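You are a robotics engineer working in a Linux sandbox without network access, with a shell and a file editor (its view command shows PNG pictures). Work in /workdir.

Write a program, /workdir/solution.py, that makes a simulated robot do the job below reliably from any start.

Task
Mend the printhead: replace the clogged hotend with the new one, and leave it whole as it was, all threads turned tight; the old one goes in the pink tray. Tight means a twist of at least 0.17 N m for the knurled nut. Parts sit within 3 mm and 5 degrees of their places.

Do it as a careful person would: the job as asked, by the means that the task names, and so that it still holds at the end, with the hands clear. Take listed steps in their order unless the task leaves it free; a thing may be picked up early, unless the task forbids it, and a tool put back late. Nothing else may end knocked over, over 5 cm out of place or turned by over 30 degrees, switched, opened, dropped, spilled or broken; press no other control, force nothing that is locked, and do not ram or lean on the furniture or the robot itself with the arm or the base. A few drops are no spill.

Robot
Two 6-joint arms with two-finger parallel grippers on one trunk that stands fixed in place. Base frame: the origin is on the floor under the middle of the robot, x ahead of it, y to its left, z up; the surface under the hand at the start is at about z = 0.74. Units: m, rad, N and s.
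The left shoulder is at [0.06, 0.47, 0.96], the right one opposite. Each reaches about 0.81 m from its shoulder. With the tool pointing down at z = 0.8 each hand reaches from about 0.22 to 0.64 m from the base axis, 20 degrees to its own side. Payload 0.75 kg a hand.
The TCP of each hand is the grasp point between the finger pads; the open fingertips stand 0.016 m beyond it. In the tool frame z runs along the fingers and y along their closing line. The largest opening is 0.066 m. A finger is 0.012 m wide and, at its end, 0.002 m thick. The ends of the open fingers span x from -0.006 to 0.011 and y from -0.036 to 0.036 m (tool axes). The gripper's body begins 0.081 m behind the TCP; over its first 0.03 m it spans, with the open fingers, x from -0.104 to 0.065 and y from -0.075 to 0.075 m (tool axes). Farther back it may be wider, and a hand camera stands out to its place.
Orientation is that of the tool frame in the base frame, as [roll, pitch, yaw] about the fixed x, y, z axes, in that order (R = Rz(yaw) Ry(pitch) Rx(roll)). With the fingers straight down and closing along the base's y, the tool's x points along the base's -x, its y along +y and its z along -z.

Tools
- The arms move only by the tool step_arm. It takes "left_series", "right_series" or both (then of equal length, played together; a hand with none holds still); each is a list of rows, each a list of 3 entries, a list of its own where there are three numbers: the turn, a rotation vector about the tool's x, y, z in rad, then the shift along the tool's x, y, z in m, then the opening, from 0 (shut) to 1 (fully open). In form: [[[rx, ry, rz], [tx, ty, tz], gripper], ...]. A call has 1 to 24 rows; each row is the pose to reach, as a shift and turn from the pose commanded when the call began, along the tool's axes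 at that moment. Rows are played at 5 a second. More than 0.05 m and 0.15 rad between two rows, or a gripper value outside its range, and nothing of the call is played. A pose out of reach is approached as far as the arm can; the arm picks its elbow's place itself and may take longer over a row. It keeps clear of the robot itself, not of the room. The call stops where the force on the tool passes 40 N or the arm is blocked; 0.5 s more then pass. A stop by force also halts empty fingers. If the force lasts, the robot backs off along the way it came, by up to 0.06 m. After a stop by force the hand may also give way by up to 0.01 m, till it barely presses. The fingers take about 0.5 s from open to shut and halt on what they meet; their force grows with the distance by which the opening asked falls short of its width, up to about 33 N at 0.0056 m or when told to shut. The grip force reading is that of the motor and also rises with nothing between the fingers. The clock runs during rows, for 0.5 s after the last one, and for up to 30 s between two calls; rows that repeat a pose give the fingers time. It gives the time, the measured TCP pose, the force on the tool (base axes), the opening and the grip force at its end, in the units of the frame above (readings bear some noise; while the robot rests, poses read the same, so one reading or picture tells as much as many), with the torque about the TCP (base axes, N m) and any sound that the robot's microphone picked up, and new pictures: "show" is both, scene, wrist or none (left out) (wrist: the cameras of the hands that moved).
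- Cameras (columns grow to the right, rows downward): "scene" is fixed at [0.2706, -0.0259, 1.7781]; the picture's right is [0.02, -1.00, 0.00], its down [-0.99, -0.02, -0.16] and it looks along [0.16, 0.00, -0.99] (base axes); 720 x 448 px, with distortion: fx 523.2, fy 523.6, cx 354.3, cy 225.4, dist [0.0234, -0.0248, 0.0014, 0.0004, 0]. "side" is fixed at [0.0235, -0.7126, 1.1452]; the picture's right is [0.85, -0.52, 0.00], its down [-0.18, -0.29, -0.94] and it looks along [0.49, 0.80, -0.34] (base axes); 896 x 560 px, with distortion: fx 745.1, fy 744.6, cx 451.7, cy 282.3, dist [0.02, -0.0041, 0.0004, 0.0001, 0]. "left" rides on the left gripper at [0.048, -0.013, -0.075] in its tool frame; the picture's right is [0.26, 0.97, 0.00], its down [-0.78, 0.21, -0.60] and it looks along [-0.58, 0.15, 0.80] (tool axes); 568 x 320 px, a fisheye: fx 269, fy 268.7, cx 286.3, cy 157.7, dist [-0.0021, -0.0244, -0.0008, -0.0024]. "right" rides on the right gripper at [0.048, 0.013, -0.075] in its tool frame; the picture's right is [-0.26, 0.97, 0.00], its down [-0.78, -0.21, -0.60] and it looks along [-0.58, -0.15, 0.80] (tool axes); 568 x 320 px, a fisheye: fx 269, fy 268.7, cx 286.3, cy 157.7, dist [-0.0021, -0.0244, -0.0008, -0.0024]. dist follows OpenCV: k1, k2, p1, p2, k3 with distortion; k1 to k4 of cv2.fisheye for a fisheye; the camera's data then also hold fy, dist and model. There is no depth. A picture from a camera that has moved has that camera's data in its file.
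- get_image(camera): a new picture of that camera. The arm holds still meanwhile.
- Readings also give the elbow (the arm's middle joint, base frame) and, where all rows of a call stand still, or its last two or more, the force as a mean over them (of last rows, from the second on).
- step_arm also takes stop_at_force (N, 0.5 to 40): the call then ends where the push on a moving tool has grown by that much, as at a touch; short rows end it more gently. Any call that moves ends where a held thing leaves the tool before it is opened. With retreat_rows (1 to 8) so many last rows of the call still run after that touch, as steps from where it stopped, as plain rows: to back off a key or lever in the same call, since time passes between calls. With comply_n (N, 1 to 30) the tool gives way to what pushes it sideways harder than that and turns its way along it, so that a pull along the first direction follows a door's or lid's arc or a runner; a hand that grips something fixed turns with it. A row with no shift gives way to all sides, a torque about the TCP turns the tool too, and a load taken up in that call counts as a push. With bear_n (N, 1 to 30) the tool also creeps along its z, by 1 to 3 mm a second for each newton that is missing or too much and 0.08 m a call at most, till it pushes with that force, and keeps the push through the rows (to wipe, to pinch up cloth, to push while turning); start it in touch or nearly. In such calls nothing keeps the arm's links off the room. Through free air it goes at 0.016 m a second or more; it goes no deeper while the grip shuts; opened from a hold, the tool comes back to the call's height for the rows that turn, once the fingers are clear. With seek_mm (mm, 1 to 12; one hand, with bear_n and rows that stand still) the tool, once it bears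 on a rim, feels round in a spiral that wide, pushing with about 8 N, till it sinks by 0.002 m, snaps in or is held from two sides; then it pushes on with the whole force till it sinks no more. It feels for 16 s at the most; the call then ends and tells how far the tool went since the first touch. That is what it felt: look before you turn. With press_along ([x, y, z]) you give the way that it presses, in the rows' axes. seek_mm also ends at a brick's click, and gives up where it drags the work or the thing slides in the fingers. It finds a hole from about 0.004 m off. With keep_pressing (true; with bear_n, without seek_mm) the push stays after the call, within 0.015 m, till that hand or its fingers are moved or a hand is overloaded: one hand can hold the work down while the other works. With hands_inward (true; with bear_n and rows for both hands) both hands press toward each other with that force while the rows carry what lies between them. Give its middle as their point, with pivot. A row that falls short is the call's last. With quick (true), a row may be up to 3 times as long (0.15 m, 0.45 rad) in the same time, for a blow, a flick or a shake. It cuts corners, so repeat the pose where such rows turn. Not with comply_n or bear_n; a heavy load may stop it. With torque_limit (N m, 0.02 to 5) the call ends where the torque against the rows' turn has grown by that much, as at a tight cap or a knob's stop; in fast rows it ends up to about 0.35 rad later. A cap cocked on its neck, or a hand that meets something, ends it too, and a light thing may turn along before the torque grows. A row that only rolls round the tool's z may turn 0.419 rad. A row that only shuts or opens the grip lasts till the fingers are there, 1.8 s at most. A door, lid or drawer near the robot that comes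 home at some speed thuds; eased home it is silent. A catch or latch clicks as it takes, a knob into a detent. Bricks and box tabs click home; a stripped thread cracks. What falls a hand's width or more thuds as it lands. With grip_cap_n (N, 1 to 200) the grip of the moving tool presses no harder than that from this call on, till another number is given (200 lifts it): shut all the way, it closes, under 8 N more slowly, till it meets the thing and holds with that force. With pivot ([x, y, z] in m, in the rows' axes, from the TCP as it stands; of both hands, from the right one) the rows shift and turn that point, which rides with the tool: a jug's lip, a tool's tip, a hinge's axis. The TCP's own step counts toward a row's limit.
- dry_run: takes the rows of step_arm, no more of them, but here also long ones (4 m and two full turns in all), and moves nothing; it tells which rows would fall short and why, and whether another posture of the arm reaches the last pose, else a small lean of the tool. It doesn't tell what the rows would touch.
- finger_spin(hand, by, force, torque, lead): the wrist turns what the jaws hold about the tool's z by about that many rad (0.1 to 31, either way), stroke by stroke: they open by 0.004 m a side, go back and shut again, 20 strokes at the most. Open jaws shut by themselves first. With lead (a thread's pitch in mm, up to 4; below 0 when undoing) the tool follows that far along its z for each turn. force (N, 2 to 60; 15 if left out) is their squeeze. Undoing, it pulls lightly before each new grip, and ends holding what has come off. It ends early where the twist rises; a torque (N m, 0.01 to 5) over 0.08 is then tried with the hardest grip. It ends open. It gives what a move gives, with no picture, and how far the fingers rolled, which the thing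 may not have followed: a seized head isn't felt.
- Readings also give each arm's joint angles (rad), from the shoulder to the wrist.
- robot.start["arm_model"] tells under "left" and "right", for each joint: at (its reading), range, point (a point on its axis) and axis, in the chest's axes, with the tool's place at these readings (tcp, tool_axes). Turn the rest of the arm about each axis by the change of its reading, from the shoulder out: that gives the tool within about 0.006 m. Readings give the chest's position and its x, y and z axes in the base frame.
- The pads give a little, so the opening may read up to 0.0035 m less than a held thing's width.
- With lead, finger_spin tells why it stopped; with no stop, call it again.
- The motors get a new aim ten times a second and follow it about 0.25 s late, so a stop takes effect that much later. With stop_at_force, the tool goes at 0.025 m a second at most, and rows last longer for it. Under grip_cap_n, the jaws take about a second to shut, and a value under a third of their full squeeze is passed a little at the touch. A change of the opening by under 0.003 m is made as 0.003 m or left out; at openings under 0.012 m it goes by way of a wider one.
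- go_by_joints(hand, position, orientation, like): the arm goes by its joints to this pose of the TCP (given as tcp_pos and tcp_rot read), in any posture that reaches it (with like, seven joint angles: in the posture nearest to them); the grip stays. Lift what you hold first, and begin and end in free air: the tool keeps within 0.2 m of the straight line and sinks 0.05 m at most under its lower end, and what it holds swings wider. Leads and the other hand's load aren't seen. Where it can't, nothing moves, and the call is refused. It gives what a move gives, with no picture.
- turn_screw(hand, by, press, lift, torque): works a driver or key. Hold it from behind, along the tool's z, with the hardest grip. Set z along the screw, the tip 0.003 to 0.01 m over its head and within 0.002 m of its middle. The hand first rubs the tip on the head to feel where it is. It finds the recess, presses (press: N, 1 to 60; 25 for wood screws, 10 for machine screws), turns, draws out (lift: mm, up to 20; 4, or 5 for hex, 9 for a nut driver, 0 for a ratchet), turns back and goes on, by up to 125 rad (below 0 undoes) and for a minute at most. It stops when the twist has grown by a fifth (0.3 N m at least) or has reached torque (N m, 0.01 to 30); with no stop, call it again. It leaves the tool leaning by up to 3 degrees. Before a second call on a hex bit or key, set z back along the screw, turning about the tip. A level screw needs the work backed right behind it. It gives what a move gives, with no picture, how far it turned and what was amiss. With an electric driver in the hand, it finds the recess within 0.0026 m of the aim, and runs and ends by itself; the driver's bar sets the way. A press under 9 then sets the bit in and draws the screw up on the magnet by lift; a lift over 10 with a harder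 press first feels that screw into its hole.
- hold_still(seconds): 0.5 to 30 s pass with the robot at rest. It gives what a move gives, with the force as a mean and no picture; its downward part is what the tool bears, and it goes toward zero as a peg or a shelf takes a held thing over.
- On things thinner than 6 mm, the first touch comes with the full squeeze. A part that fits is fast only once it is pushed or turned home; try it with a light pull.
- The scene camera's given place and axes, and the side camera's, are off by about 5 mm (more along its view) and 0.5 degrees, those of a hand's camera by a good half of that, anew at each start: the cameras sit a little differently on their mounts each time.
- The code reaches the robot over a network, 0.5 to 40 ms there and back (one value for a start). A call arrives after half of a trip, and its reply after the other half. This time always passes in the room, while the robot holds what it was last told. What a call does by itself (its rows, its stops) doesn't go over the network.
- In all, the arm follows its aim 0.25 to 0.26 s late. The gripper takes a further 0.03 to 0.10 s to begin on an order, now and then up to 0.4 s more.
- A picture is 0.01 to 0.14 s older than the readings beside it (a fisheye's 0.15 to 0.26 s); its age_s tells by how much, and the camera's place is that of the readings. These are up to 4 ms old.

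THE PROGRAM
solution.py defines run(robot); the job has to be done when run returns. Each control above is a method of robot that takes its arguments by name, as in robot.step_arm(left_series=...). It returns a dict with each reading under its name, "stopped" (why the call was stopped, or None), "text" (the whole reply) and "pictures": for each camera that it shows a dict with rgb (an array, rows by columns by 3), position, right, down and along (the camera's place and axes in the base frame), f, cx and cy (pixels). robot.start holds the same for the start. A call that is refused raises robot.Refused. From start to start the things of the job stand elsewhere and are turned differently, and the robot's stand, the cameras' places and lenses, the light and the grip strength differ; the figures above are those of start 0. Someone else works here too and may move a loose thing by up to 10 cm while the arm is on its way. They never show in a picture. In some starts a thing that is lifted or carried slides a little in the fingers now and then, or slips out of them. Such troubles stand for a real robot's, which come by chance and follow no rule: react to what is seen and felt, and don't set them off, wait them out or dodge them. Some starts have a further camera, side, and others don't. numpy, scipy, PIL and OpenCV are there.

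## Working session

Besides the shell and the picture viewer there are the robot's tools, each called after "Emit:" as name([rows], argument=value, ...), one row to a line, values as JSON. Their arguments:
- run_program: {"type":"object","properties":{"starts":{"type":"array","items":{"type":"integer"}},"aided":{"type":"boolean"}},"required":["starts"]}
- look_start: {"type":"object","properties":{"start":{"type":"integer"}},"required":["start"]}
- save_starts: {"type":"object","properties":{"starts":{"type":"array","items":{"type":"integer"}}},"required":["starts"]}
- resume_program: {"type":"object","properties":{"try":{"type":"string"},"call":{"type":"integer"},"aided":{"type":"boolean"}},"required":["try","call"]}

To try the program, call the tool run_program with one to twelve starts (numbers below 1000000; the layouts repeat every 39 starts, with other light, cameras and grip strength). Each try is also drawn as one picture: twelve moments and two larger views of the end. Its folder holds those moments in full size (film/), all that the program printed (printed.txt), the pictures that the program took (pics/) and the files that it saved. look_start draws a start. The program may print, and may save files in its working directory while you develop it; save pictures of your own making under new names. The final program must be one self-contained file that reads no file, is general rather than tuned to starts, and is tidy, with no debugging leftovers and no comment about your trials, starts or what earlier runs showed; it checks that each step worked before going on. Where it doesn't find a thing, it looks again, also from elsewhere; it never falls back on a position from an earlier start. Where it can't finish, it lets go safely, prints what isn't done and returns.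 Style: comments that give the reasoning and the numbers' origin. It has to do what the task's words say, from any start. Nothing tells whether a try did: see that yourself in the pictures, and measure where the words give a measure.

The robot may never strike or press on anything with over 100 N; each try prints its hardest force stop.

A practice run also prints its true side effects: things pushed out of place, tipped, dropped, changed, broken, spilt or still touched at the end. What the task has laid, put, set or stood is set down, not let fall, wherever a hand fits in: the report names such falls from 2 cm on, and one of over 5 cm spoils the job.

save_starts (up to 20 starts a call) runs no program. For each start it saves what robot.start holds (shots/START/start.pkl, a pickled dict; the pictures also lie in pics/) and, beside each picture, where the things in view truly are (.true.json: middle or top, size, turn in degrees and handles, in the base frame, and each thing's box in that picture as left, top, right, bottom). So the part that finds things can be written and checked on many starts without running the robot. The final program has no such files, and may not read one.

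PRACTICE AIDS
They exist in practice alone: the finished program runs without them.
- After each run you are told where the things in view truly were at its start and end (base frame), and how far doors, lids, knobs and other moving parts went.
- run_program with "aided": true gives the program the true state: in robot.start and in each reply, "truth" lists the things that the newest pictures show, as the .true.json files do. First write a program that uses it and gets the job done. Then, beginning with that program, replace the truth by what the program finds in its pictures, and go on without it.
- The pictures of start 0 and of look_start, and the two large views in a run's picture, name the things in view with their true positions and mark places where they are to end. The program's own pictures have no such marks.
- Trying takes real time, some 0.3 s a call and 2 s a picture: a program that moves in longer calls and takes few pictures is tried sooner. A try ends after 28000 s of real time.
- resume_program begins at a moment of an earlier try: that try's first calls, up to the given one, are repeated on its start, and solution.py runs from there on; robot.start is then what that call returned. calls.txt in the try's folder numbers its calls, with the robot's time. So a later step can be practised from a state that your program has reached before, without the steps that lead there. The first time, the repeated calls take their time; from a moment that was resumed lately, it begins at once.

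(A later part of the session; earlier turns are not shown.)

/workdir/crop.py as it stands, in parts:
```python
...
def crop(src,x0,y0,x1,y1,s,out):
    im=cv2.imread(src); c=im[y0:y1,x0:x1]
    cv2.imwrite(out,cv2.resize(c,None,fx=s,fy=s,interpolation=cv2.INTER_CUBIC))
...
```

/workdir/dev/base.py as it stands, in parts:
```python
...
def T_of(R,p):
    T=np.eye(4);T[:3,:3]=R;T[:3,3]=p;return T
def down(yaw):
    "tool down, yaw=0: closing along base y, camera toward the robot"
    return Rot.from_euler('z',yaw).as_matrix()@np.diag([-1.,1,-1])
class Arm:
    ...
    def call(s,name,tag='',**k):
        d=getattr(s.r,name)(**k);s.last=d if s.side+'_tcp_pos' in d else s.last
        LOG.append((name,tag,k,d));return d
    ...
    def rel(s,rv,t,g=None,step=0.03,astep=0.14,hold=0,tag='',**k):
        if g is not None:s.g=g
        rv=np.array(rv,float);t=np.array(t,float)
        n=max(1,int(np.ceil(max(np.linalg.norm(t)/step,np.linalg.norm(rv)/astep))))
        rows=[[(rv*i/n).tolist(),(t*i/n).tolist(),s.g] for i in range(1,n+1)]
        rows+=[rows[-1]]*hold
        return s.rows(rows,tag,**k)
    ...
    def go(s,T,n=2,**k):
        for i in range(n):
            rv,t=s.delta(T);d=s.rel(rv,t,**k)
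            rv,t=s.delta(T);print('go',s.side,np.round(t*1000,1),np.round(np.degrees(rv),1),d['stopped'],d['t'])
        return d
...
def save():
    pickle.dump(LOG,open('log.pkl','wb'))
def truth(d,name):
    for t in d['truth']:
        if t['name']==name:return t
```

View /workdir/v/a.png

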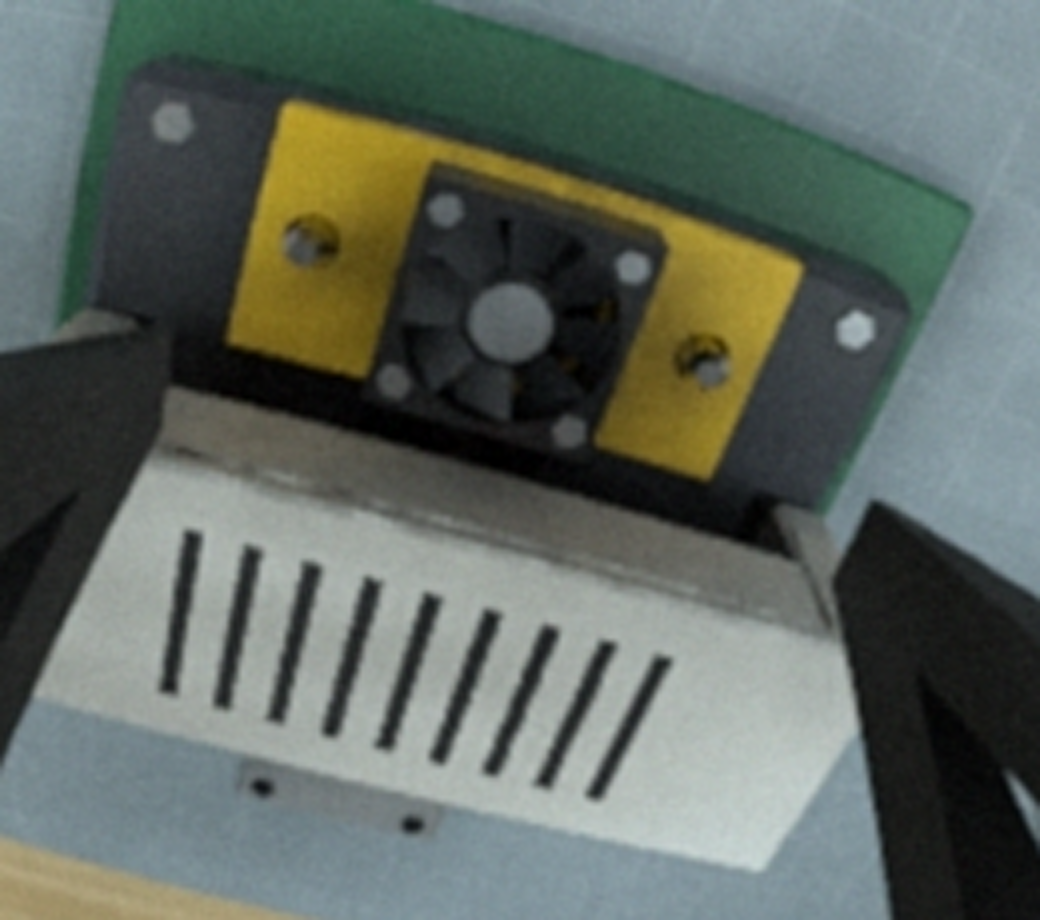

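View /workdir/v/b.png

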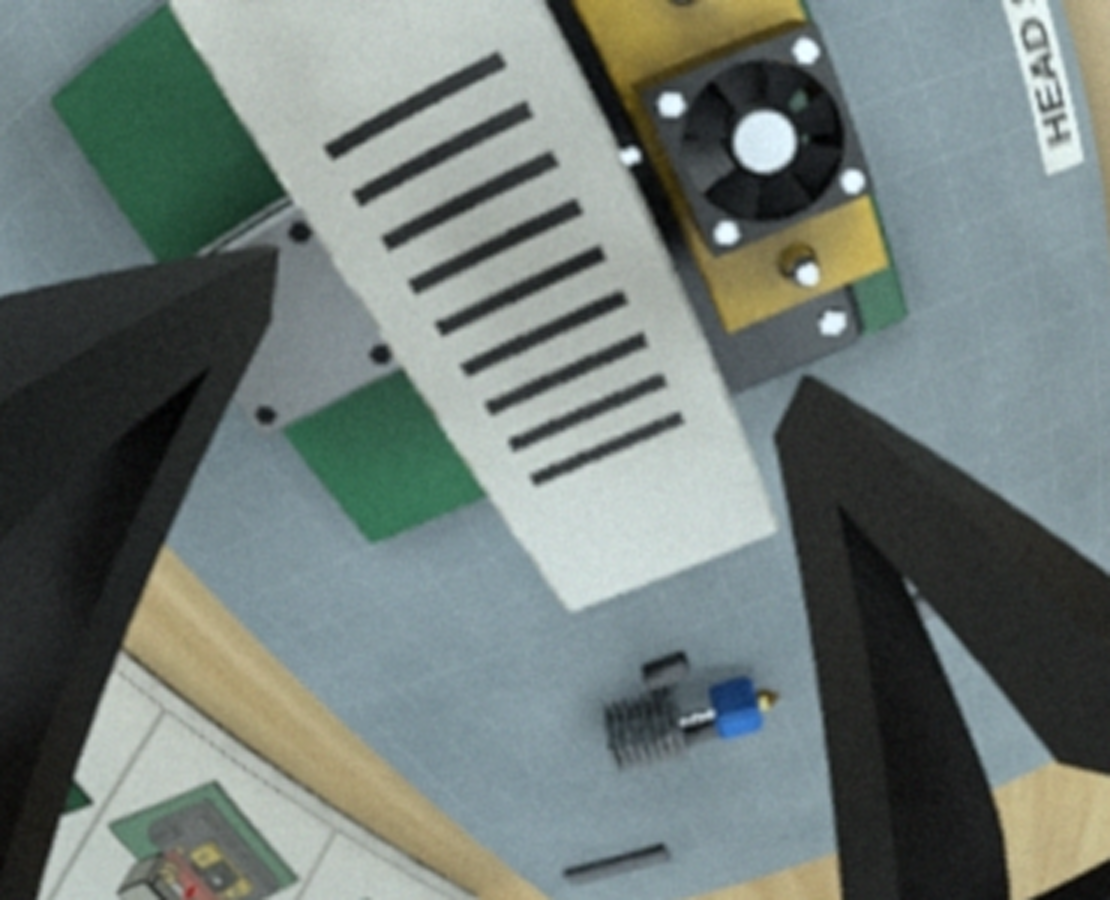

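```bash
cd /workdir; cat > dev/kin.py <<'E'
import numpy as np
from scipy.spatial.transform import Rotation as Rot
J=[0,1,3,4,5,6]
class Kin:
    def __init__(s,start,side):
        m=start['arm_model'][side];C=np.array(start['chest position']);A=np.array(start['chest axes']).T
        s.at=np.array(m['at'])[J];s.pt=np.array(m['point'])[J]@A.T+C;s.ax=np.array(m['axis'])[J]@A.T
        s.ax/=np.linalg.norm(s.ax,axis=1)[:,None]
        s.T0=np.eye(4);s.T0[:3,:3]=Rot.from_matrix(A@np.array(m['tool_axes']).T).as_matrix();s.T0[:3,3]=A@m['tcp']+C
    def fk(s,q):
        T=np.eye(4);Jc=[]
        for i in range(6):
            a=T[:3,:3]@s.ax[i];p=T[:3,:3]@s.pt[i]+T[:3,3];Jc.append((a,p))
            R=Rot.from_rotvec(s.ax[i]*(q[i]-s.at[i])).as_matrix();E=np.eye(4);E[:3,:3]=R;E[:3,3]=s.pt[i]-R@s.pt[i];T=T@E
        T=T@s.T0
        return T,np.array([np.r_[np.cross(a,T[:3,3]-p),a] for a,p in Jc]).T
    def ik(s,T,q):
        q=np.array(q,float)
        for i in range(50):
            F,Jc=s.fk(q);e=np.r_[T[:3,3]-F[:3,3],Rot.from_matrix(T[:3,:3]@F[:3,:3].T).as_rotvec()]
            q+=np.linalg.solve(Jc.T@Jc+1e-6*np.eye(6),Jc.T@e)
            if np.abs(e).max()<1e-6:break
        return q
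E
cat > dev/an1.py <<'E'
import sys,pickle;sys.path.insert(0,'dev')
from base import *;from kin import *
np.set_printoptions(precision=2,suppress=True,linewidth=200)
log=pickle.load(open(sys.argv[1]+'/log.pkl','rb'));st=pickle.load(open('shots/%s/start.pkl'%sys.argv[1].split('start')[1],'rb'))
K=Kin(st,'left');P=lambda d:T_of(Rot.from_euler('xyz',d['left_tcp_rot']).as_matrix(),d['left_tcp_pos'])
C=P(st);qp=np.array(st['left_joint angles'])[J]
for n,tag,k,d in log:
    if n=='step_arm' and 'left_series' in k:
        r=k['left_series'][-1];C=C@T_of(Rot.from_rotvec(r[0]).as_matrix(),r[1])
        q=np.array(d['left_joint angles'])[J];qc=K.ik(C,q)
        print('dq',np.degrees(q-qp),'err',np.degrees(qc-q),'pos',(C[:3,3]-P(d)[:3,3])*1e3,'F',d['left_ft_force'],'fk %.1f'%(1e3*np.linalg.norm(K.fk(q)[0][:3,3]-P(d)[:3,3])));qp=q
        ex=[l for l in d['text'].split('\n') if not l.startswith(('left_','right_','t:','chest','left joints'))]
        if ex:print(ex)
E
python3 dev/an1.py runs/003_start0
```

```text
dq [  3.04  51.45 -66.86   0.    14.78   2.98] err [ 0.05  2.91 -5.06 -0.08  1.92  0.13] pos [ 3.8 -4.  -3.4] F [-3.0, 3.7, 1.4] fk 0.4
['left hand out of reach, approached as far as the arm can: row 8 (row 8: the arm is stretched; short by 0.009 m and 0.0 rad)']
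dq [ 0.    0.06 -0.11  0.   -0.11  0.  ] err [  0.07 -10.58  23.07  -0.11 -12.59   0.23] pos [ 7.21 -8.1  -5.99] F [-2.0, 3.4, 2.4] fk 0.6
['left hand out of reach, approached as far as the arm can: row 1 (row 1: the arm is stretched; short by 0.004 m and 0.0 rad)']
dq [ 0.    0.34 -0.11  0.    0.11  0.  ] err [  0.14  18.1  -34.74  -0.17  16.     0.37] pos [ 10.83 -12.19  -6.87] F [-3.3, 3.3, 2.3] fk 0.8
['left hand out of reach, approached as far as the arm can: row 1 (row 1: the arm is stretched; short by 0.005 m and 0.0 rad)']
dq [  3.09 -12.2   38.33   0.   -25.73   3.21] err [-0.1   3.61 -8.51 -0.25  3.52  0.14] pos [ 13.2  -11.7    7.43] F [17.7, -19.4, -1.9] fk 0.6
dq [ 0.   -1.32  0.17 -0.11  1.09  0.  ] err [-0.29  3.38 -8.51 -0.15  2.96 -0.07] pos [ 15.72 -12.36  10.44] F [3.5, -5.5, -5.0] fk 0.3
dq [-0.23 -0.52  0.    0.   -0.57 -0.29] err [-0.25  3.78 -8.86 -0.03  3.29 -0.01] pos [ 14.54 -12.77   8.23] F [10.0, -11.2, -2.8] fk 0.7
dq [ -2.98   8.71 -17.99   0.11   7.79  -2.81] err [  0.01   9.42 -16.69   0.01   7.31   0.17] pos [ 11.9  -12.03  -9.43] F [-16.4, 17.5, -2.0] fk 0.1
dq [ 0.11  2.81 -2.29  0.    1.43  0.06] err [   0.06   61.47 -121.62   -0.05   59.99    0.25] pos [ 11.09 -11.56 -10.83] F [-15.3, 15.0, -0.8] fk 0.2
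dq [ 0.    0.11  0.92  0.   -0.8   0.  ] err [  0.13  15.82 -30.34  -0.2   14.05   0.15] pos [ 10.8  -11.46  -7.33] F [10.1, -9.3, 2.4] fk 0.9
dq [ 0.06  0.   -0.52 -0.23  1.09 45.55] err [ 0.1   1.82 -4.13 -0.01  1.05  0.39] pos [ 11.42 -13.03   3.36] F [19.6, -18.4, -0.6] fk 1.0
dq [ 0.   -0.34 -0.11  0.    0.4   0.46] err [ 0.13  0.55 -2.79  0.1   0.26  0.21] pos [ 12.17 -14.8   10.59] F [8.6, -8.9, -5.8] fk 0.5
dq [ 0.   -0.57 -0.17  0.23 -0.11 -0.29] err [  0.16  31.43 -65.01  -0.03  31.57   0.32] pos [ 11.9  -14.61  10.56] F [0.7, -0.2, -6.4] fk 1.0
dq [ 0.   -0.52  0.06  0.06 -0.29 43.77] err [  0.18  14.25 -29.52  -0.1   13.93   0.66] pos [ 11.   -13.22   6.25] F [14.4, -13.5, -0.9] fk 0.2
dq [ 0.   -0.06  1.43  0.   -0.4   0.52] err [  0.18   7.91 -17.22  -0.21   7.63   0.49] pos [ 12.57 -14.29   7.72] F [-0.9, 0.4, -4.6] fk 1.2
dq [ 0.   -0.11 -2.23 -0.17  1.32  0.  ] err [  0.19 -36.05  73.78  -0.16 -38.53   0.49] pos [ 11.64 -13.06  -2.34] F [-7.8, 8.2, -1.8] fk 0.3
dq [  0.92   6.3  -12.66  -0.17   5.79   0.92] err [ -358.15  -717.02  1077.63   719.88 -1440.03  1081.84] pos [ 10.46 -38.72 -13.94] F [-9.9, 10.1, 0.8] fk 0.7
['left hand out of reach, approached as far as the arm can: row 1 (row 1: joint 2 at its end (1 is at the shoulder); short by 0.008 m and 0.0 rad)']
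dq [ 0.    0.29 -0.52  0.    0.17  0.  ] err [    3.37 -2877.43  5760.98     0.16 -2881.57     3.35] pos [  8.72 -63.92 -25.75] F [-9.2, 10.1, 0.5] fk 0.8
['left hand out of reach, approached as far as the arm can: row 1 (row 1: joint 2 at its end (1 is at the shoulder); short by 0.026 m and 0.017 rad)']
dq [ 0.11  0.    0.29  0.   -0.17  0.11] err [    4.7   1571.44 -3136.88     0.5   1568.74     5.23] pos [  7.73 -89.03 -35.72] F [4.4, -4.4, 1.6] fk 0.3
['left hand out of reach, approached as far as the arm can: row 1 (row 1: the arm is stretched; short by 0.027 m and 0.017 rad)']
dq [ -0.69  -3.32  10.89   0.29  -4.98 -90.53] err [  4.52  25.23 -50.46   2.34  27.35   6.69] pos [ 10.05 -86.29 -22.04] F [9.0, -8.8, -5.1] fk 0.4
dq [-0.34 -2.01  1.55  0.   -0.52 -0.8 ] err [    4.61 -5456.82 11000.84    -1.71 -5542.68    15.75] pos [ 11.02 -85.98 -21.97] F [21.8, -21.9, -1.0] fk 0.5
dq [-0.06 -0.57  1.2   0.   -0.8  -0.11] err [    4.64  2185.62 -4365.9      0.13  2181.82     4.98] pos [ 11.12 -86.28 -21.07] F [22.4, -21.9, -1.2] fk 0.3
dq [  0.    -0.69   0.97  -0.23  -0.63 -45.09] err [   4.68 -719.96 1446.27 -179.79 -533.46  184.55] pos [ 10.34 -87.7  -22.68] F [3.4, -3.0, -3.4] fk 0.7
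dq [ 0.    0.   -1.32  0.    0.8  -0.46] err [ 12788.79 -11288.48   2591.69  -1283.61  -5612.46 -14589.87] pos [  7.99 -87.76 -31.59] F [7.1, -6.3, 0.9] fk 1.1
dq [ 0.    0.    0.8   0.11 -0.8  -0.11] err [   4.88 -684.78 1377.31    0.44 -689.13    4.92] pos [  5.97 -87.39 -36.  ] F [5.7, -4.7, 2.9] fk 0.8
dq [  0.29   1.38  -1.66  -0.17   1.32 -43.72] err [   4.71 -331.74  671.43    0.57 -336.53    4.65] pos [  6.47 -85.8  -35.31] F [4.9, -5.0, 1.6] fk 1.1
dq [ 0.    0.    0.    0.06  0.   -0.11] err [    4.52   758.09 -1509.25    -2.02   754.13     2.18] pos [  7.51 -84.23 -34.59] F [2.5, -2.9, 1.2] fk 0.9
dq [-0.11  0.    1.26  0.11 -0.57 -0.29] err [   4.46  363.22 -719.85    0.6   358.72    4.61] pos [  9.54 -85.35 -26.89] F [17.2, -17.5, -1.4] fk 0.7
dq [ -3.38 -10.2   18.79   0.17  -9.22  -2.69] err [ 365.44   47.76 -449.3  2880.25  403.3  2165.5 ] pos [  7.5  -87.11 -22.77] F [18.4, -17.5, -2.2] fk 0.4
dq [ 0.17 -0.92  1.03  0.   -0.57 -0.11] err [  134.18  1853.12 -3571.17 -1821.8    970.72 -2374.1 ] pos [  6.67 -87.76 -23.05] F [19.4, -16.7, -1.3] fk 0.5
dq [ 0.23  0.    0.11 -0.17 -0.11  0.  ] err [    5.51   653.98 -1300.26     0.08   648.25     5.13] pos [  6.46 -87.65 -23.24] F [19.4, -15.7, -1.2] fk 0.8
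dq [  2.98   7.73 -17.3   -0.11   8.48 -44.29] err [    4.91 -1428.93  2866.65     0.26 -1434.54     4.43] pos [  7.61 -87.83 -37.79] F [-17.9, 16.8, -2.2] fk 0.9
dq [ 0.    3.21 -3.9   0.    2.01 -0.29] err [    4.79  1598.15 -3190.54     0.49  1595.42     5.24] pos [  7.16 -85.92 -39.34] F [-18.7, 17.1, -1.1] fk 1.4
dq [ 0.    0.    0.97  0.   -0.8  -0.23] err [  4.67 -31.75  71.83   0.45 -37.2    4.53] pos [  7.6  -85.37 -35.09] F [11.0, -10.7, 1.9] fk 0.7
dq [ -0.11   0.    -0.97   0.     1.2  -33.98] err [  34.61 -347.05 1741.14 -263.94 -942.51 -582.17] pos [  9.17 -86.31 -26.01] F [13.9, -13.9, -0.3] fk 1.0
dq [ 0.    0.   -0.52  0.11  0.92 -0.11] err [  -535.36 -13862.03  27393.63  -1618.21  16951.69   4326.4 ] pos [ 10.98 -88.15 -19.87] F [11.9, -12.6, -2.9] fk 0.9
dq [-0.06 -0.11 -2.01  0.    0.86  0.  ] err [   4.72  352.47 -698.06    0.33  347.37    4.46] pos [ 10.11 -87.34 -25.03] F [-4.7, 4.5, -4.2] fk 0.7
```

```bash
cd /workdir; cat > dev/e2.py <<'E'
def run(robot):
    L=Arm(robot,'left');R=Arm(robot,'right')
    rng=np.random.default_rng(0)
    try:
        c=np.array(truth(robot.start,'head cover')['centre'])
        L.go(T_of(down(0),[c[0],c[1],.89]),1)
        for ax in (2,0,1):
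            for sg in (1,-1,-1,1):
                for i in range(8):
                    t=np.zeros(3);t[ax]=sg*(.003 if ax==2 else .001)
                    L.rel([0,0,0],t,tag='ax%d'%ax)
        for i in range(40):
            rv=rng.normal(size=3)*.02;t=rng.normal(size=3)*.006
            L.rel(rv,t,tag='rnd');
            if i%10==0:L.call('hold_still','hold',seconds=2)
            L.rel(-rv,-Rot.from_rotvec(-rv).apply(t),tag='rnd')
        print(L.last['text'])
    finally: save()
E
cat dev/base.py dev/e2.py > solution.py
```

```text
(no output)
```

Emit:
run_program(starts=[8], aided=true)

```text
start 8: the program ran to its end; ended at 138 s after 181 calls; force stops 0; side effects: none; picture: runs/004_start8/film.png
truly, at the start (base frame, m): printhead middle [0.423, 0.156, 0.781], turned -89.0 degrees; new hotend middle [0.329, 0.262, 0.757], turned -101.0 degrees; fan duct middle [0.375, 0.155, 0.801], turned -89.0 degrees; head cover middle [0.418, 0.156, 0.802], turned -89.0 degrees; clogged hotend middle [0.4, 0.156, 0.785], turned -89.0 degrees; pink tray top [0.343, -0.116, 0.753], turned -89.0 degrees; scrap tray middle [0.343, -0.116, 0.759], turned -89.0 degrees; print head kit board middle [0.418, 0.156, 0.748], turned -89.0 degrees; print head leaflet middle [0.731, 0.223, 0.873], turned -86.0 degrees
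truly, at the end (base frame, m): printhead middle [0.423, 0.156, 0.781], turned -89.0 degrees; new hotend middle [0.329, 0.262, 0.757], turned -101.0 degrees; fan duct middle [0.375, 0.155, 0.801], turned -89.0 degrees; head cover middle [0.418, 0.156, 0.802], turned -89.0 degrees; clogged hotend middle [0.4, 0.156, 0.785], turned -89.0 degrees; pink tray top [0.343, -0.116, 0.753], turned -89.0 degrees; print head kit board middle [0.418, 0.156, 0.748], turned -89.0 degrees; scrap tray middle [0.343, -0.116, 0.759], turned -89.0 degrees; print head leaflet middle [0.731, 0.223, 0.873], turned -86.0 degrees
go left [-1.7 -3.3  1.7] [ 0.5 -0.5 -0.3] None 1.8
t: 137.8
left_tcp_pos: [0.4194, 0.1566, 0.8823]
left_tcp_rot: [3.127, -0.01, -3.138]
left_ft_force: [11.9, -9.6, -1.8]
left_wrist_torque: [0.23, 0.14, -0.02]
left_opening: 0.066
left_gripper_force: 0.0
left_joint angles: [0.719, 0.52, 0.0, 1.421, -0.003, 1.218, 0.723]
left_elbow: [0.2109, 0.3381, 1.191]
right_tcp_pos: [0.3534, -0.0102, 0.9962]
right_tcp_rot: [-3.135, -0.003, -3.14]
right_ft_force: [0.0, 0.9, 0.2]
right_wrist_torque: [-0.01, 0.0, -0.01]
right_opening: 0.066
right_gripper_force: 0.1
right_joint angles: [1.004, 0.789, 0.0, 0.559, 0.0, 1.805, 1.0]
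right_elbow: [0.197, -0.2548, 1.1291]
left joints allow a turn about the tool's z of: [3.665, -2.269]
chest position: [-0.0, 0.0, 0.9599]
chest axes: [[1.0, 0.0, 0.0], [0.0, 1.0, 0.0], [0.0, 0.0, 1.0]]
```

```bash
cd /workdir; cat > dev/an2.py <<'E'
import sys,pickle;sys.path.insert(0,'dev')
from base import *;from kin import *
np.set_printoptions(precision=2,suppress=True,linewidth=200)
log=pickle.load(open(sys.argv[1]+'/log.pkl','rb'));st=pickle.load(open('shots/%s/start.pkl'%sys.argv[1].split('start')[1],'rb'))
K=Kin(st,'left');P=lambda d:T_of(Rot.from_euler('xyz',d['left_tcp_rot']).as_matrix(),d['left_tcp_pos'])
C=P(st);D=[]
for n,tag,k,d in log:
    if n=='step_arm' and 'left_series' in k:
        r=k['left_series'][-1];C=C@T_of(Rot.from_rotvec(r[0]).as_matrix(),r[1])
    q=np.array(d['left_joint angles'])[J];q=K.ik(P(d),q);qc=K.ik(C,q);Jc=K.fk(q)[1]
    D.append(np.r_[q,qc,Jc.T@np.r_[d['left_ft_force'],d['left_wrist_torque']],C[:3,3],P(d)[:3,3]])
D=np.array(D);np.save('v/D.npy',D)
try:
    import matplotlib;matplotlib.use('Agg');import matplotlib.pyplot as plt
    f,a=plt.subplots(9,2,figsize=(18,16),width_ratios=[4,1])
    for j in range(6):
        a[j,0].plot(np.degrees(D[:,j]),'.-');a[j,0].plot(np.degrees(D[:,6+j]),'.-');a[j,1].plot(np.degrees(D[:,6+j]-D[:,j]),D[:,12+j],'.')
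    for j in range(3):a[6+j,0].plot(D[:,21+j]*1e3,'.-');a[6+j,0].plot(D[:,18+j]*1e3,'.-')
    plt.tight_layout();plt.savefig('v/a.png',dpi=90)
except ImportError: print('no mpl')
E
python3 dev/an2.py runs/004_start8; pip list 2>/dev/null
```

```text
no mpl
```

```bash
cd /workdir; cat > dev/plot.py <<'E'
import cv2,numpy as np
COL=[(200,60,0),(0,120,255),(0,160,0),(0,0,220),(160,0,160),(0,160,160)]
def panel(series,w=1200,h=150,line=True,title=''):
    im=np.full((h,w,3),255,np.uint8)
    series=[(np.arange(len(s)),np.array(s)) if not isinstance(s,tuple) else s for s in series]
    X=np.concatenate([s[0] for s in series]);Y=np.concatenate([s[1] for s in series])
    x0,x1,y0,y1=X.min(),X.max()+1e-9,Y.min(),Y.max()+1e-9
    f=lambda x,y:(int(45+(x-x0)/(x1-x0)*(w-55)),int(h-14-(y-y0)/(y1-y0)*(h-24)))
    if y0<0<y1:cv2.line(im,f(x0,0),f(x1,0),(200,200,200))
    if x0<0<x1:cv2.line(im,f(0,y0),f(0,y1),(200,200,200))
    for k,(x,y) in enumerate(series):
        p=[f(a,b) for a,b in zip(x,y)]
        if line:cv2.polylines(im,[np.array(p)],False,COL[k%6],1,cv2.LINE_AA)
        for q in p:cv2.circle(im,q,2,COL[k%6],-1)
    for t,p in (('%.4g'%y1,(0,12)),('%.4g'%y0,(0,h-14)),('%.3g'%x0,(45,h-2)),('%.3g'%x1,(w-40,h-2)),(title,(w//2,10))):cv2.putText(im,t,p,0,.38,(0,0,0),1,cv2.LINE_AA)
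    cv2.rectangle(im,(0,0),(w-1,h-1),(150,150,150));return im
E
python3 - <<'E'
import sys;sys.path.insert(0,'/workdir/dev')
from plot import *
D=np.load('/workdir/v/D.npy');d=np.degrees
r=[np.hstack([panel([d(D[:,j]),d(D[:,6+j])],title='q%d'%j),panel([(d(D[:,6+j]-D[:,j]),D[:,12+j])],300,line=False)]) for j in range(6)]
r+=[panel([D[:,21+j]*1e3,D[:,18+j]*1e3],1500,title='xyz'[j]) for j in range(3)]
cv2.imwrite('/workdir/v/a.png',np.vstack(r))
E
```

```text
(no output)
```

View /workdir/v/a.png

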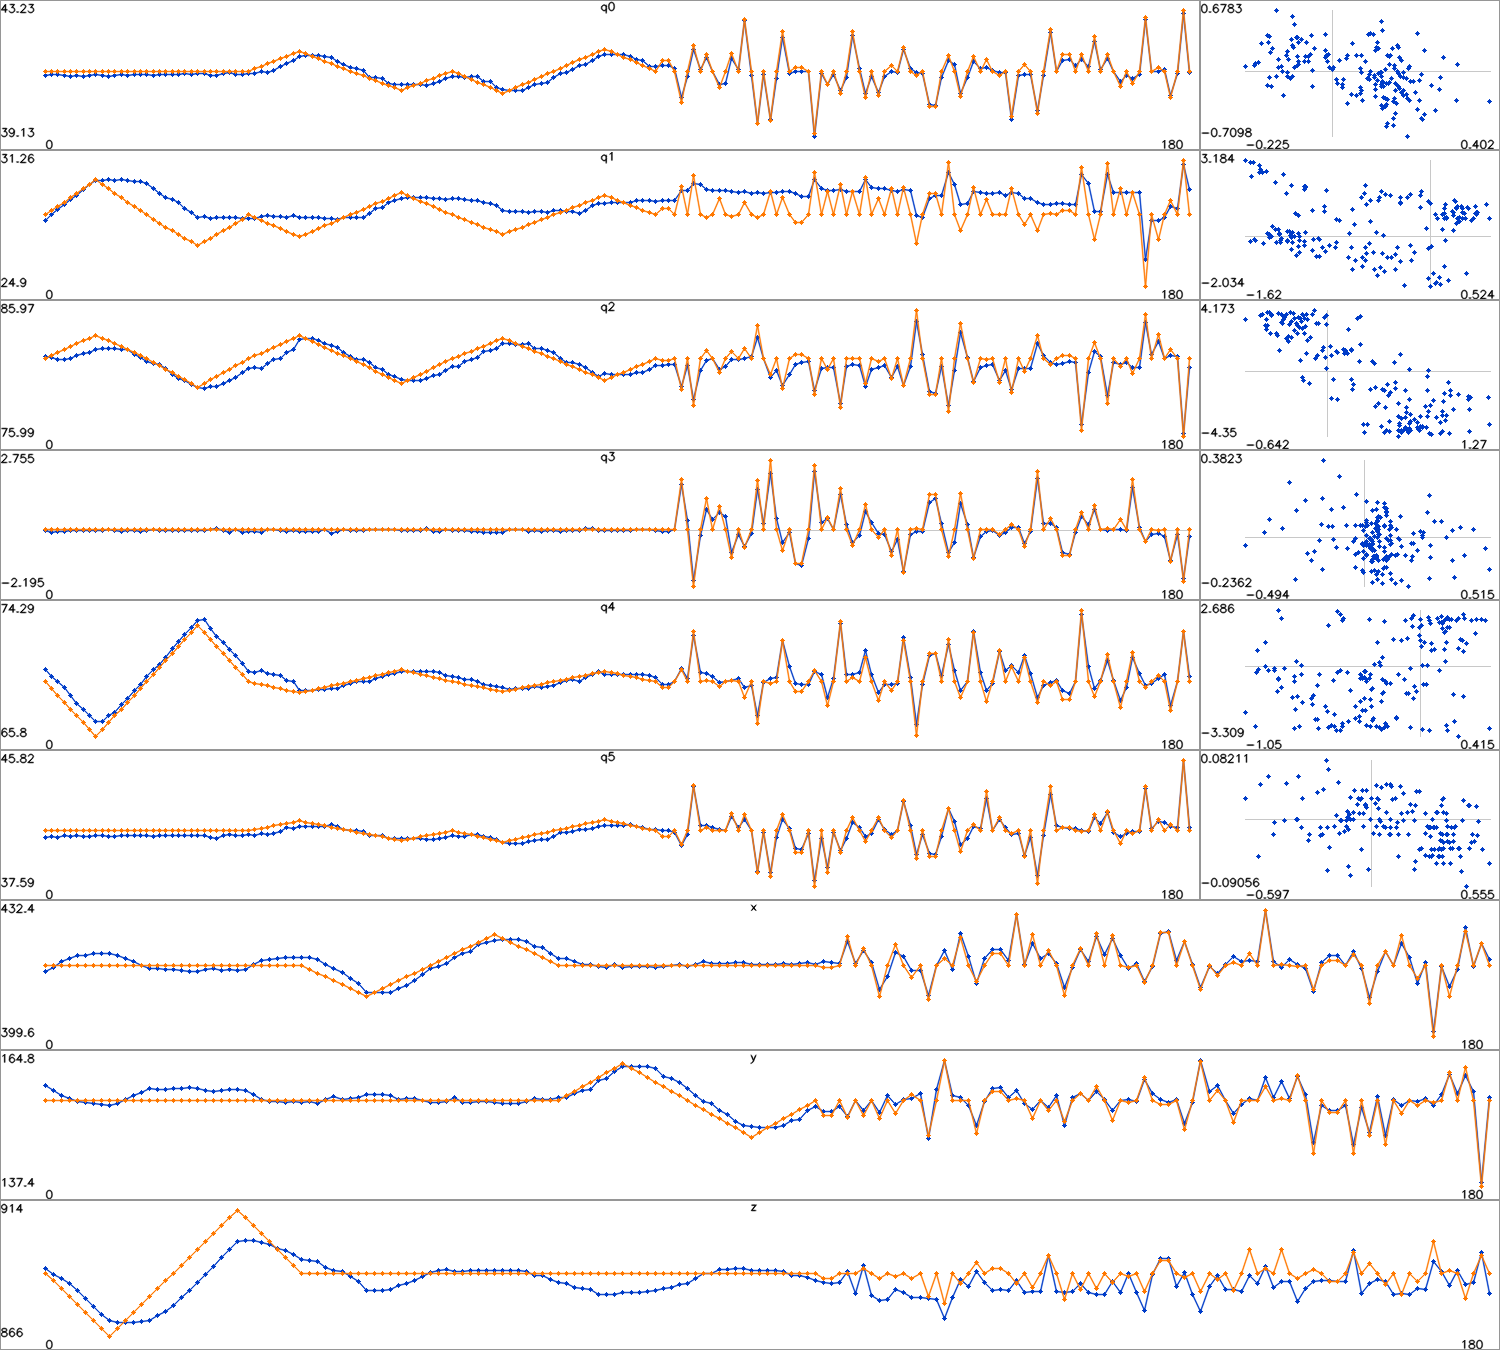

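```bash
cd /workdir; cat > dev/geom.py <<'E'
import numpy as np
import cv2
from scipy.spatial.transform import Rotation as Rot
from scipy.spatial import ConvexHull

inv = np.linalg.inv
norm = np.linalg.norm
rad, deg = np.radians, np.degrees


def pose(p=(0, 0, 0), rv=(0, 0, 0)):
    """4x4 pose from a place and a rotation vector."""
    T = np.eye(4)
    T[:3, :3] = Rot.from_rotvec(rv).as_matrix()
    T[:3, 3] = p
    return T


def flat(x, y, z=0., yaw=0.):
    return pose((x, y, z), (0, 0, yaw))


def twist(T):
    """Shift and rotation vector of a pose as six numbers."""
    return np.r_[T[:3, 3], Rot.from_matrix(T[:3, :3]).as_rotvec()]


def untwist(x):
    return pose(x[:3], x[3:])


def apply(T, X):
    return np.asarray(X, float) @ T[:3, :3].T + T[:3, 3]


def unit(v):
    return v / np.maximum(norm(v, axis=-1, keepdims=True), 1e-12)


class Picture:
    """A camera picture with its lens, and its read pose in the base frame (mm)."""

    def __init__(self, d):
        self.rgb = np.asarray(d['rgb'])
        self.h, self.w = self.rgb.shape[:2]
        self.f = np.array([d['f'], d.get('fy', d['f'])])
        self.c = np.array([d['cx'], d['cy']])
        self.k = np.r_[d.get('dist', ()), np.zeros(5)][:5]
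        self.fisheye = d.get('model') == 'fisheye'
        self.read = pose(np.array(d['position']) * 1000)
        self.read[:3, :3] = Rot.from_matrix(np.array([d['right'], d['down'], d['along']]).T).as_matrix()
        self.smooth = cv2.GaussianBlur(self.rgb.astype(np.float32), (0, 0), 0.7)

    def project(self, X):
        k = self.k
        if self.fisheye:
            r = np.maximum(np.hypot(X[..., 0], X[..., 1]), 1e-9)
            a = np.minimum(np.arctan2(r, X[..., 2]), 1.5)
            s = a * a
            xy = X[..., :2] * (a * (1 + s * (k[0] + s * (k[1] + s * (k[2] + s * k[3])))) / r)[..., None]
        else:
            z = np.maximum(X[..., 2], 1e-6)
            x, y = np.clip(X[..., 0] / z, -1.3, 1.3), np.clip(X[..., 1] / z, -1.3, 1.3)
            s = x * x + y * y
            g = 1 + s * (k[0] + s * (k[1] + s * k[4]))
            xy = np.stack([x * g + 2 * k[2] * x * y + k[3] * (s + 2 * x * x),
                           y * g + 2 * k[3] * x * y + k[2] * (s + 2 * y * y)], -1)
        return xy * self.f + self.c

    def rays(self, px):
        """Unit rays (camera axes) through pixels."""
        px = np.asarray(px, float)
        xy = (px - self.c) / self.f
        k = self.k
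        if self.fisheye:
            r = np.maximum(norm(xy, axis=-1), 1e-9)
            a = r.copy()
            for _ in range(8):
                s = np.minimum(a, 1.35) ** 2
                a = r / (1 + s * (k[0] + s * (k[1] + s * (k[2] + s * k[3]))))
            return np.concatenate([xy * (np.sin(a) / r)[..., None], np.cos(a)[..., None]], -1)
        X = np.concatenate([xy, np.ones(xy.shape[:-1] + (1,))], -1)
        for _ in range(5):
            X[..., :2] += (px - self.project(X)) / self.f
        return unit(X)

    def inside(self, px, margin=3):
        ok = (px[..., 0] > margin) & (px[..., 0] < self.w - 1 - margin)
        ok &= (px[..., 1] > margin) & (px[..., 1] < self.h - 1 - margin)
        # The fisheye's picture circle darkens from about 1 rad off its axis.
        return ok & (norm((px - self.c) / self.f, axis=-1) < 1.0) if self.fisheye else ok

    def colours(self, px):
        """Colours at an (n, m, 2) array of pixels."""
        px = px.astype(np.float32)
        return cv2.remap(self.smooth, px[..., 0], px[..., 1], cv2.INTER_LINEAR, borderMode=cv2.BORDER_REPLICATE)


class Solid:
    """A convex prism: a polygon (counter-clockwise) drawn out from z0 to z1, then placed."""

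    def __init__(self, polygon, z0, z1, colour, place=None, top=None, edges=True):
        low = np.c_[polygon, np.full(len(polygon), z0)]
        high = np.c_[polygon if top is None else top, np.full(len(low), z1)]
        if place is not None:
            low, high = apply(place, low), apply(place, high)
        low1, high1 = np.roll(low, -1, 0), np.roll(high, -1, 0)
        side = unit(np.cross(low1 - low, high - low))
        up = np.tile((np.eye(4) if place is None else place)[:3, 2], (len(low), 1))
        self.normals = np.vstack([side, up[:1], -up[:1]])
        self.offsets = np.sum(self.normals * np.vstack([low, high[:1], low[:1]]), 1)
        self.colour = colour
        self.corners = np.vstack([low, high])
        # An edge: its ends and the normals of the two faces that meet in it.
        self.edges = np.stack([np.vstack([low, high, low]), np.vstack([low1, high1, high]),
                               np.vstack([side, side, side]), np.vstack([-up, up, np.roll(side, 1, 0)])], 1)
        if not edges:
            self.edges = self.edges[:0]


def rect(x0, x1, y0, y1, r=0.):
    if not r:
        return np.array([(x0, y0), (x1, y0), (x1, y1), (x0, y1)], float)
    centres = [(x1 - r, y1 - r), (x0 + r, y1 - r), (x0 + r, y0 + r), (x1 - r, y0 + r)]
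    return np.array([(x + r * np.cos(a), y + r * np.sin(a))
                     for i, (x, y) in enumerate(centres) for a in rad(90 * i + np.array([0, 30, 60, 90]))])


def ring(x, y, r, n=12):
    a = (np.arange(n) + .5) * 2 * np.pi / n
    return np.c_[x + r * np.cos(a), y + r * np.sin(a)] if n > 16 else np.c_[
        x + r * (1 + 3.3 / n ** 2) * np.cos(a), y + r * (1 + 3.3 / n ** 2) * np.sin(a)]


def box(x0, x1, y0, y1, z0, z1, colour, r=0., **more):
    return Solid(rect(x0, x1, y0, y1, r), z0, z1, colour, **more)


def rod(x, y, r, z0, z1, colour, n=12, **more):
    return Solid(ring(x, y, r, n), z0, z1, colour, **more)


class Shape:
    """A rigid thing made of solids, with points strewn along its edges."""

    def __init__(self, solids, spacing=1.5, counts=None):
        self.solids = solids
        self.normals = np.vstack([s.normals for s in solids]).astype(np.float32)
        self.offsets = np.concatenate([s.offsets for s in solids]).astype(np.float32)
        self.first = np.cumsum([0] + [len(s.offsets) for s in solids])[:-1]
        self.colours = np.array([s.colour for s in solids], float)
        self.corners = np.vstack([s.corners for s in solids])
        self.centre = (self.corners.max(0) + self.corners.min(0)) / 2
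        self.radius = norm(self.corners - self.centre, axis=1).max()
        edges = np.vstack([s.edges for s in solids])
        length = norm(edges[:, 1] - edges[:, 0], axis=1)
        self.counts = np.round(length / spacing + .2).astype(int) if counts is None else counts
        share = np.concatenate([(np.arange(n) + .5) / max(n, 1) for n in self.counts] + [[]])
        self.owner = np.repeat(np.repeat(np.arange(len(solids)), [len(s.edges) for s in solids]), self.counts)
        edges = np.repeat(edges, self.counts, 0)
        self.points = edges[:, 0] + share[:, None] * (edges[:, 1] - edges[:, 0])
        self.tangents = unit(edges[:, 1] - edges[:, 0])
        self.faces = edges[:, 2:]

    def cast(self, T, rays):
        """Distance along each camera ray to the shape at pose T (camera axes), and the solid hit."""
        origin = inv(T)[:3, 3]
        rays = rays @ T[:3, :3]
        dist, which = np.full(len(rays), np.inf), np.zeros(len(rays), int)
        to = self.centre - origin
        near = np.flatnonzero(to @ to - (rays @ to) ** 2 < self.radius ** 2)
        gap = (self.offsets - self.normals @ origin).astype(np.float32)[:, None]
        for i in range(0, len(near), 1000):
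            k = near[i:i + 1000]
            slope = self.normals @ rays[k].T.astype(np.float32) + np.float32(1e-12)
            t = gap / slope
            enter = np.maximum.reduceat(np.where(slope < 0, t, np.float32(-1e9)), self.first)
            leave = np.minimum.reduceat(np.where(slope > 0, t, np.float32(1e9)), self.first)
            enter[(enter > leave) | (enter < 0)] = np.inf
            dist[k], which[k] = enter.min(0), enter.argmin(0)
        return dist, which


def cast(scene, rays):
    """First hit of camera rays in a scene, a list of (shape, pose): distance, colour, scene index."""
    dist, colour, index = np.full(len(rays), np.inf), np.full((len(rays), 3), np.nan), np.full(len(rays), -1)
    for i, (shape, T) in enumerate(scene):
        d, which = shape.cast(T, rays)
        closer = d < dist
        dist[closer], colour[closer], index[closer] = d[closer], shape.colours[which[closer]], i
    return dist, colour, index
E
cat > dev/track.py <<'E'


class Edges:
    """The edge points of one thing of a scene that the picture should show, and how they look."""

    def __init__(self, pic, scene, index, most=900):
        shape, T = scene[index]
        self.pic, self.shape = pic, shape
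        X = apply(T, shape.points)
        front = np.einsum('nfk,nk->nf', shape.faces @ T[:3, :3].T, X) < 0
        px = pic.project(X)
        # Only outlines count: one face seen, the other turned away; or the rim of a thin marking.
        k = np.flatnonzero((front[:, 0] != front[:, 1]) | (front.all(1) & (np.sum(shape.faces[:, 0] * shape.faces[:, 1], 1) < .5)))
        k = k[pic.inside(px[k]) & (X[k, 2] > 5)]
        if len(k) > 3 * most:
            k = k[np.linspace(0, len(k) - 1, 3 * most).astype(int)]
        k = k[cast(scene, unit(X[k]))[0] > norm(X[k], axis=1) - .8]
        along = unit(pic.project(X[k] + .2 * shape.tangents[k] @ T[:3, :3].T) - px[k])
        across = np.c_[-along[:, 1], along[:, 0]]
        _, a, ia = cast(scene, pic.rays(px[k] - 1.5 * across))
        _, b, ib = cast(scene, pic.rays(px[k] + 1.5 * across))
        own = shape.colours[shape.owner[k]]
        ok = (norm(np.nan_to_num(b - a), axis=1) > 28) & ((ia == index) & (a == own).all(1) | (ib == index) & (b == own).all(1))
        self.k, self.across, self.before, self.after = k[ok], across[ok], a[ok], b[ok]
        self.X = shape.points[self.k]

    def search(self, T, reach):
        """Look across each edge for its step in colour; gives the pixels found and their weights."""
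        px = self.pic.project(apply(T, self.X))
        if not len(px):
            return px, np.zeros(0)
        steps = np.arange(-reach - 2.5, reach + 2.6, .5)
        along = np.c_[self.across[:, 1], -self.across[:, 0]]
        line = px[:, None] + steps[None, :, None] * self.across[:, None]
        seen = np.sqrt(sum(self.pic.colours(line + s * along[:, None]) for s in (-1, 0, 1)) / 3 + 10)
        want = np.sqrt(self.after + 10) - np.sqrt(self.before + 10)
        step = seen[:, 4:] - seen[:, :-4]
        score = np.einsum('nsc,nc->ns', step, unit(want))
        # Both sides have to be of about the right hue, however bright the light on them is.
        hue = unit(seen)
        wrong = (norm(hue[:, :-8] - unit(np.sqrt(self.before + 10))[:, None], axis=2)
                 + norm(hue[:, 8:] - unit(np.sqrt(self.after + 10))[:, None], axis=2))
        mid = score[:, 2:-2]
        peak = (mid >= score[:, 1:-3]) & (mid > score[:, 3:-1])
        offset = steps[4:-4]
        merit = (np.minimum(mid, .5 * norm(want, axis=1)[:, None]) * peak * np.exp(-(wrong / .17) ** 2 / 2)
                 * np.exp(-(offset / (.8 * reach + 1)) ** 2 / 2))
        best = merit.argmax(1)
        rows = np.arange(len(best))
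        a, b, c = (score[rows, best + i] for i in (1, 2, 3))
        shift = offset[best] + .5 * np.clip((a - c) / (2 * np.minimum(a + c - 2 * b, -1e-6)), -.5, .5)
        weight = np.clip((merit[rows, best] - .2) / .6, 0, 1)
        return px + shift[:, None] * self.across, weight


def align(pic, scene, index, sigma, prior=None, reaches=(12, 8, 5, 3, 2), about=None):
    """Move one thing of a scene until its edges lie on the picture's.

    sigma is how far (mm, rad, in the axes of the thing's frame `about`) the prior pose may be off.
    Gives the pose in the camera's axes, the share of edge points that were found there, their
    number, and the pose's covariance.
    """
    scene = list(scene)
    shape, T = scene[index]
    A = np.eye(4) if about is None else about
    prior = T if prior is None else prior
    trust = np.diag(1 / np.asarray(sigma, float) ** 2) if np.ndim(sigma) == 1 else inv(sigma)
    info, edges = trust, None
    for n, reach in enumerate(reaches):
        if edges is None or moved > 1.5:
            scene[index] = (shape, T)
            edges, drawn = Edges(pic, scene, index), T
        if len(edges.X) < 8:
            return Fit(prior, 0., 0, inv(trust))
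        found, weight = edges.search(T, reach)
        local = apply(inv(A), edges.X)
        for scale in (reach * .6, reach * .35, max(reach * .2, .6)):
            F = T @ A
            X = apply(F, local)
            px = pic.project(X)
            slope = np.stack([np.sum((pic.project(X + .05 * F[:3, i]) - px) * edges.across, 1) for i in range(3)], 1) / .05
            J = np.hstack([slope, np.cross(local, slope)])
            miss = np.sum((found - px) * edges.across, 1)
            # Neighbouring points share their errors, so each counts as if it were off by 1.5 px.
            w = weight / (1 + (miss / scale) ** 2) ** 2 / max(1.5, scale) ** 2
            info = J.T @ (J * w[:, None]) + trust
            T = F @ untwist(np.linalg.solve(info, J.T @ (w * miss) + trust @ twist(inv(F) @ prior @ A))) @ inv(A)
        moved = np.percentile(norm(pic.project(apply(T, edges.X)) - pic.project(apply(drawn, edges.X)), axis=1), 90)
    good = (weight > .2) & (np.abs(miss) < 1.2)
    return Fit(T, good.mean(), int(good.sum()), inv(info))


class Fit:
    def __init__(self, T, share, count, cov):
        self.T, self.share, self.count, self.cov = T, share, count, cov
E
cat > dev/model0.py <<'E'
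BOARD=(135,150,160);GREEN=(50,105,70);DARK=(65,65,72);WHITE=(195,197,188);BLACK=(35,35,38);YELLOW=(175,140,35);STEEL=(150,150,155);WOOD=(195,170,120);RED=(150,35,35);BRASS=(170,130,50);BLUE=(30,80,170)
P0=dict(gz=4,bw=61,b0=-62,b1=25,bz=20,br=5,sx=54,sy=-55,sr=2.5,mw=20,m0=37,m1=77,mz=35,mh=15.5,mr=1.7,
 sl=12,sp=8,sw=1.3,cz=58,cl=55,dz=48,fw=15,fs=12,fr=1.8,hr=5.5)
def head(p):
    globals().update(p)
    s=[box(-75,75,-75,85,0,gz,GREEN),box(-bw,bw,b0,b1,gz,bz,DARK,br)]
    s+=[rod(i*sx,sy,sr,bz,bz+.5,STEEL) for i in (-1,1)]
    s+=[box(-mw,mw,m0,m1,gz,mz-4,BLACK),box(-mw,mw,m0,m1,mz-4,mz,(125,125,130),1.5)]
    s+=[rod(i*mh,(m0+m1)/2+j*mh,mr,mz,mz+.2,BLACK,8) for i in (-1,1) for j in (-1,1)]
    s+=[box(-61,61,-21,21,cz,76,WHITE),box(-61,-cl,-21,21,29,cz,WHITE),box(cl,61,-21,21,29,cz,WHITE)]
    s+=[box(i*sp-sw,i*sp+sw,-sl,sl,76,76.1,BLACK) for i in range(-4,5)]
    s+=[box(-35,35,-60,-26,44,dz,YELLOW),box(-fw,fw,-43-fw,-43+fw,dz,60,(55,55,58),1),rod(0,-43,hr,60,60.2,STEEL,16)]
    s+=[rod(i*fs,-43+j*fs,fr,60,60.3,STEEL,8) for i in (-1,1) for j in (-1,1)]
    return s
GROUND=Shape([box(-370,370,-150,150,-9,0,BOARD),box(-900,900,-200,900,-40,-9,WOOD,edges=False)],6)
E
cat > dev/util.py <<'E'
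import sys,pickle,json,glob,time
sys.path.insert(0,'/workdir/dev')
for f in ('geom','track'):exec(open('/workdir/dev/%s.py'%f).read())
np.set_printoptions(precision=2,suppress=True,linewidth=200)
def loadlog(r):return pickle.load(open(glob.glob('/workdir/runs/%03d_*/log.pkl'%r)[0],'rb'))
def tcp(d,side='left'):
    T=pose(np.array(d[side+'_tcp_pos'])*1e3);T[:3,:3]=Rot.from_euler('xyz',d[side+'_tcp_rot']).as_matrix();return T
def truehead(s):
    for t in json.load(open('/workdir/shots/%d/pics/000_scene.true.json'%s))['things']:
        if t['name']=='print head kit board':return flat(t['centre'][0]*1e3,t['centre'][1]*1e3,749,rad(t['yaw']))
def draw(pic,scene,s=2,which=None,crop=None,all=False):
    im=cv2.resize(pic.rgb[:,:,::-1],None,fx=s,fy=s,interpolation=cv2.INTER_CUBIC)
    for i in (range(len(scene)) if which is None else which):
        if not len(scene[i][0].points):continue
        if all:
            X=apply(scene[i][1],scene[i][0].points);k=cast(scene,unit(X))[0]>norm(X,axis=1)-.5;px=pic.project(X[k]);w=np.ones(len(px));f=px
        else:
            e=Edges(pic,scene,i);px=pic.project(apply(scene[i][1],e.X));f,w=e.search(scene[i][1],2)
        for p,q,ww in zip(px,f,w):
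            cv2.circle(im,tuple(np.round(((p+.5)*s-.5)*8).astype(int)),7,(0,255,0) if ww>.2 and norm(p-q)<1.2 else (255,0,255),-1,cv2.LINE_AA,3)
    if crop:im=im[int(crop[1]*s):int(crop[3]*s),int(crop[0]*s):int(crop[2]*s)]
    return im
def sheet(l,n,out='/workdir/v/a.png'):
    l=list(l)+[np.zeros_like(l[0])]*(-len(l)%n)
    cv2.imwrite(out,np.vstack([np.hstack(l[i:i+n]) for i in range(0,len(l),n)]))
E
cat > dev/t1.py <<'E'
exec(open('/workdir/dev/util.py').read());exec(open('/workdir/dev/model0.py').read())
log=loadlog(3);H=truehead(0);S=Shape(head(P0));ims=[]
for n,tag,k,d in log:
    if n=='get_image' and k['camera']=='left':
        pic=Picture(d['pictures']['left']);T=inv(pic.read)@H
        ims.append(draw(pic,[(S,T),(GROUND,T)],1,all=True))
sheet(ims,3)
E
python3 dev/t1.py
```

```text
(no output)
```

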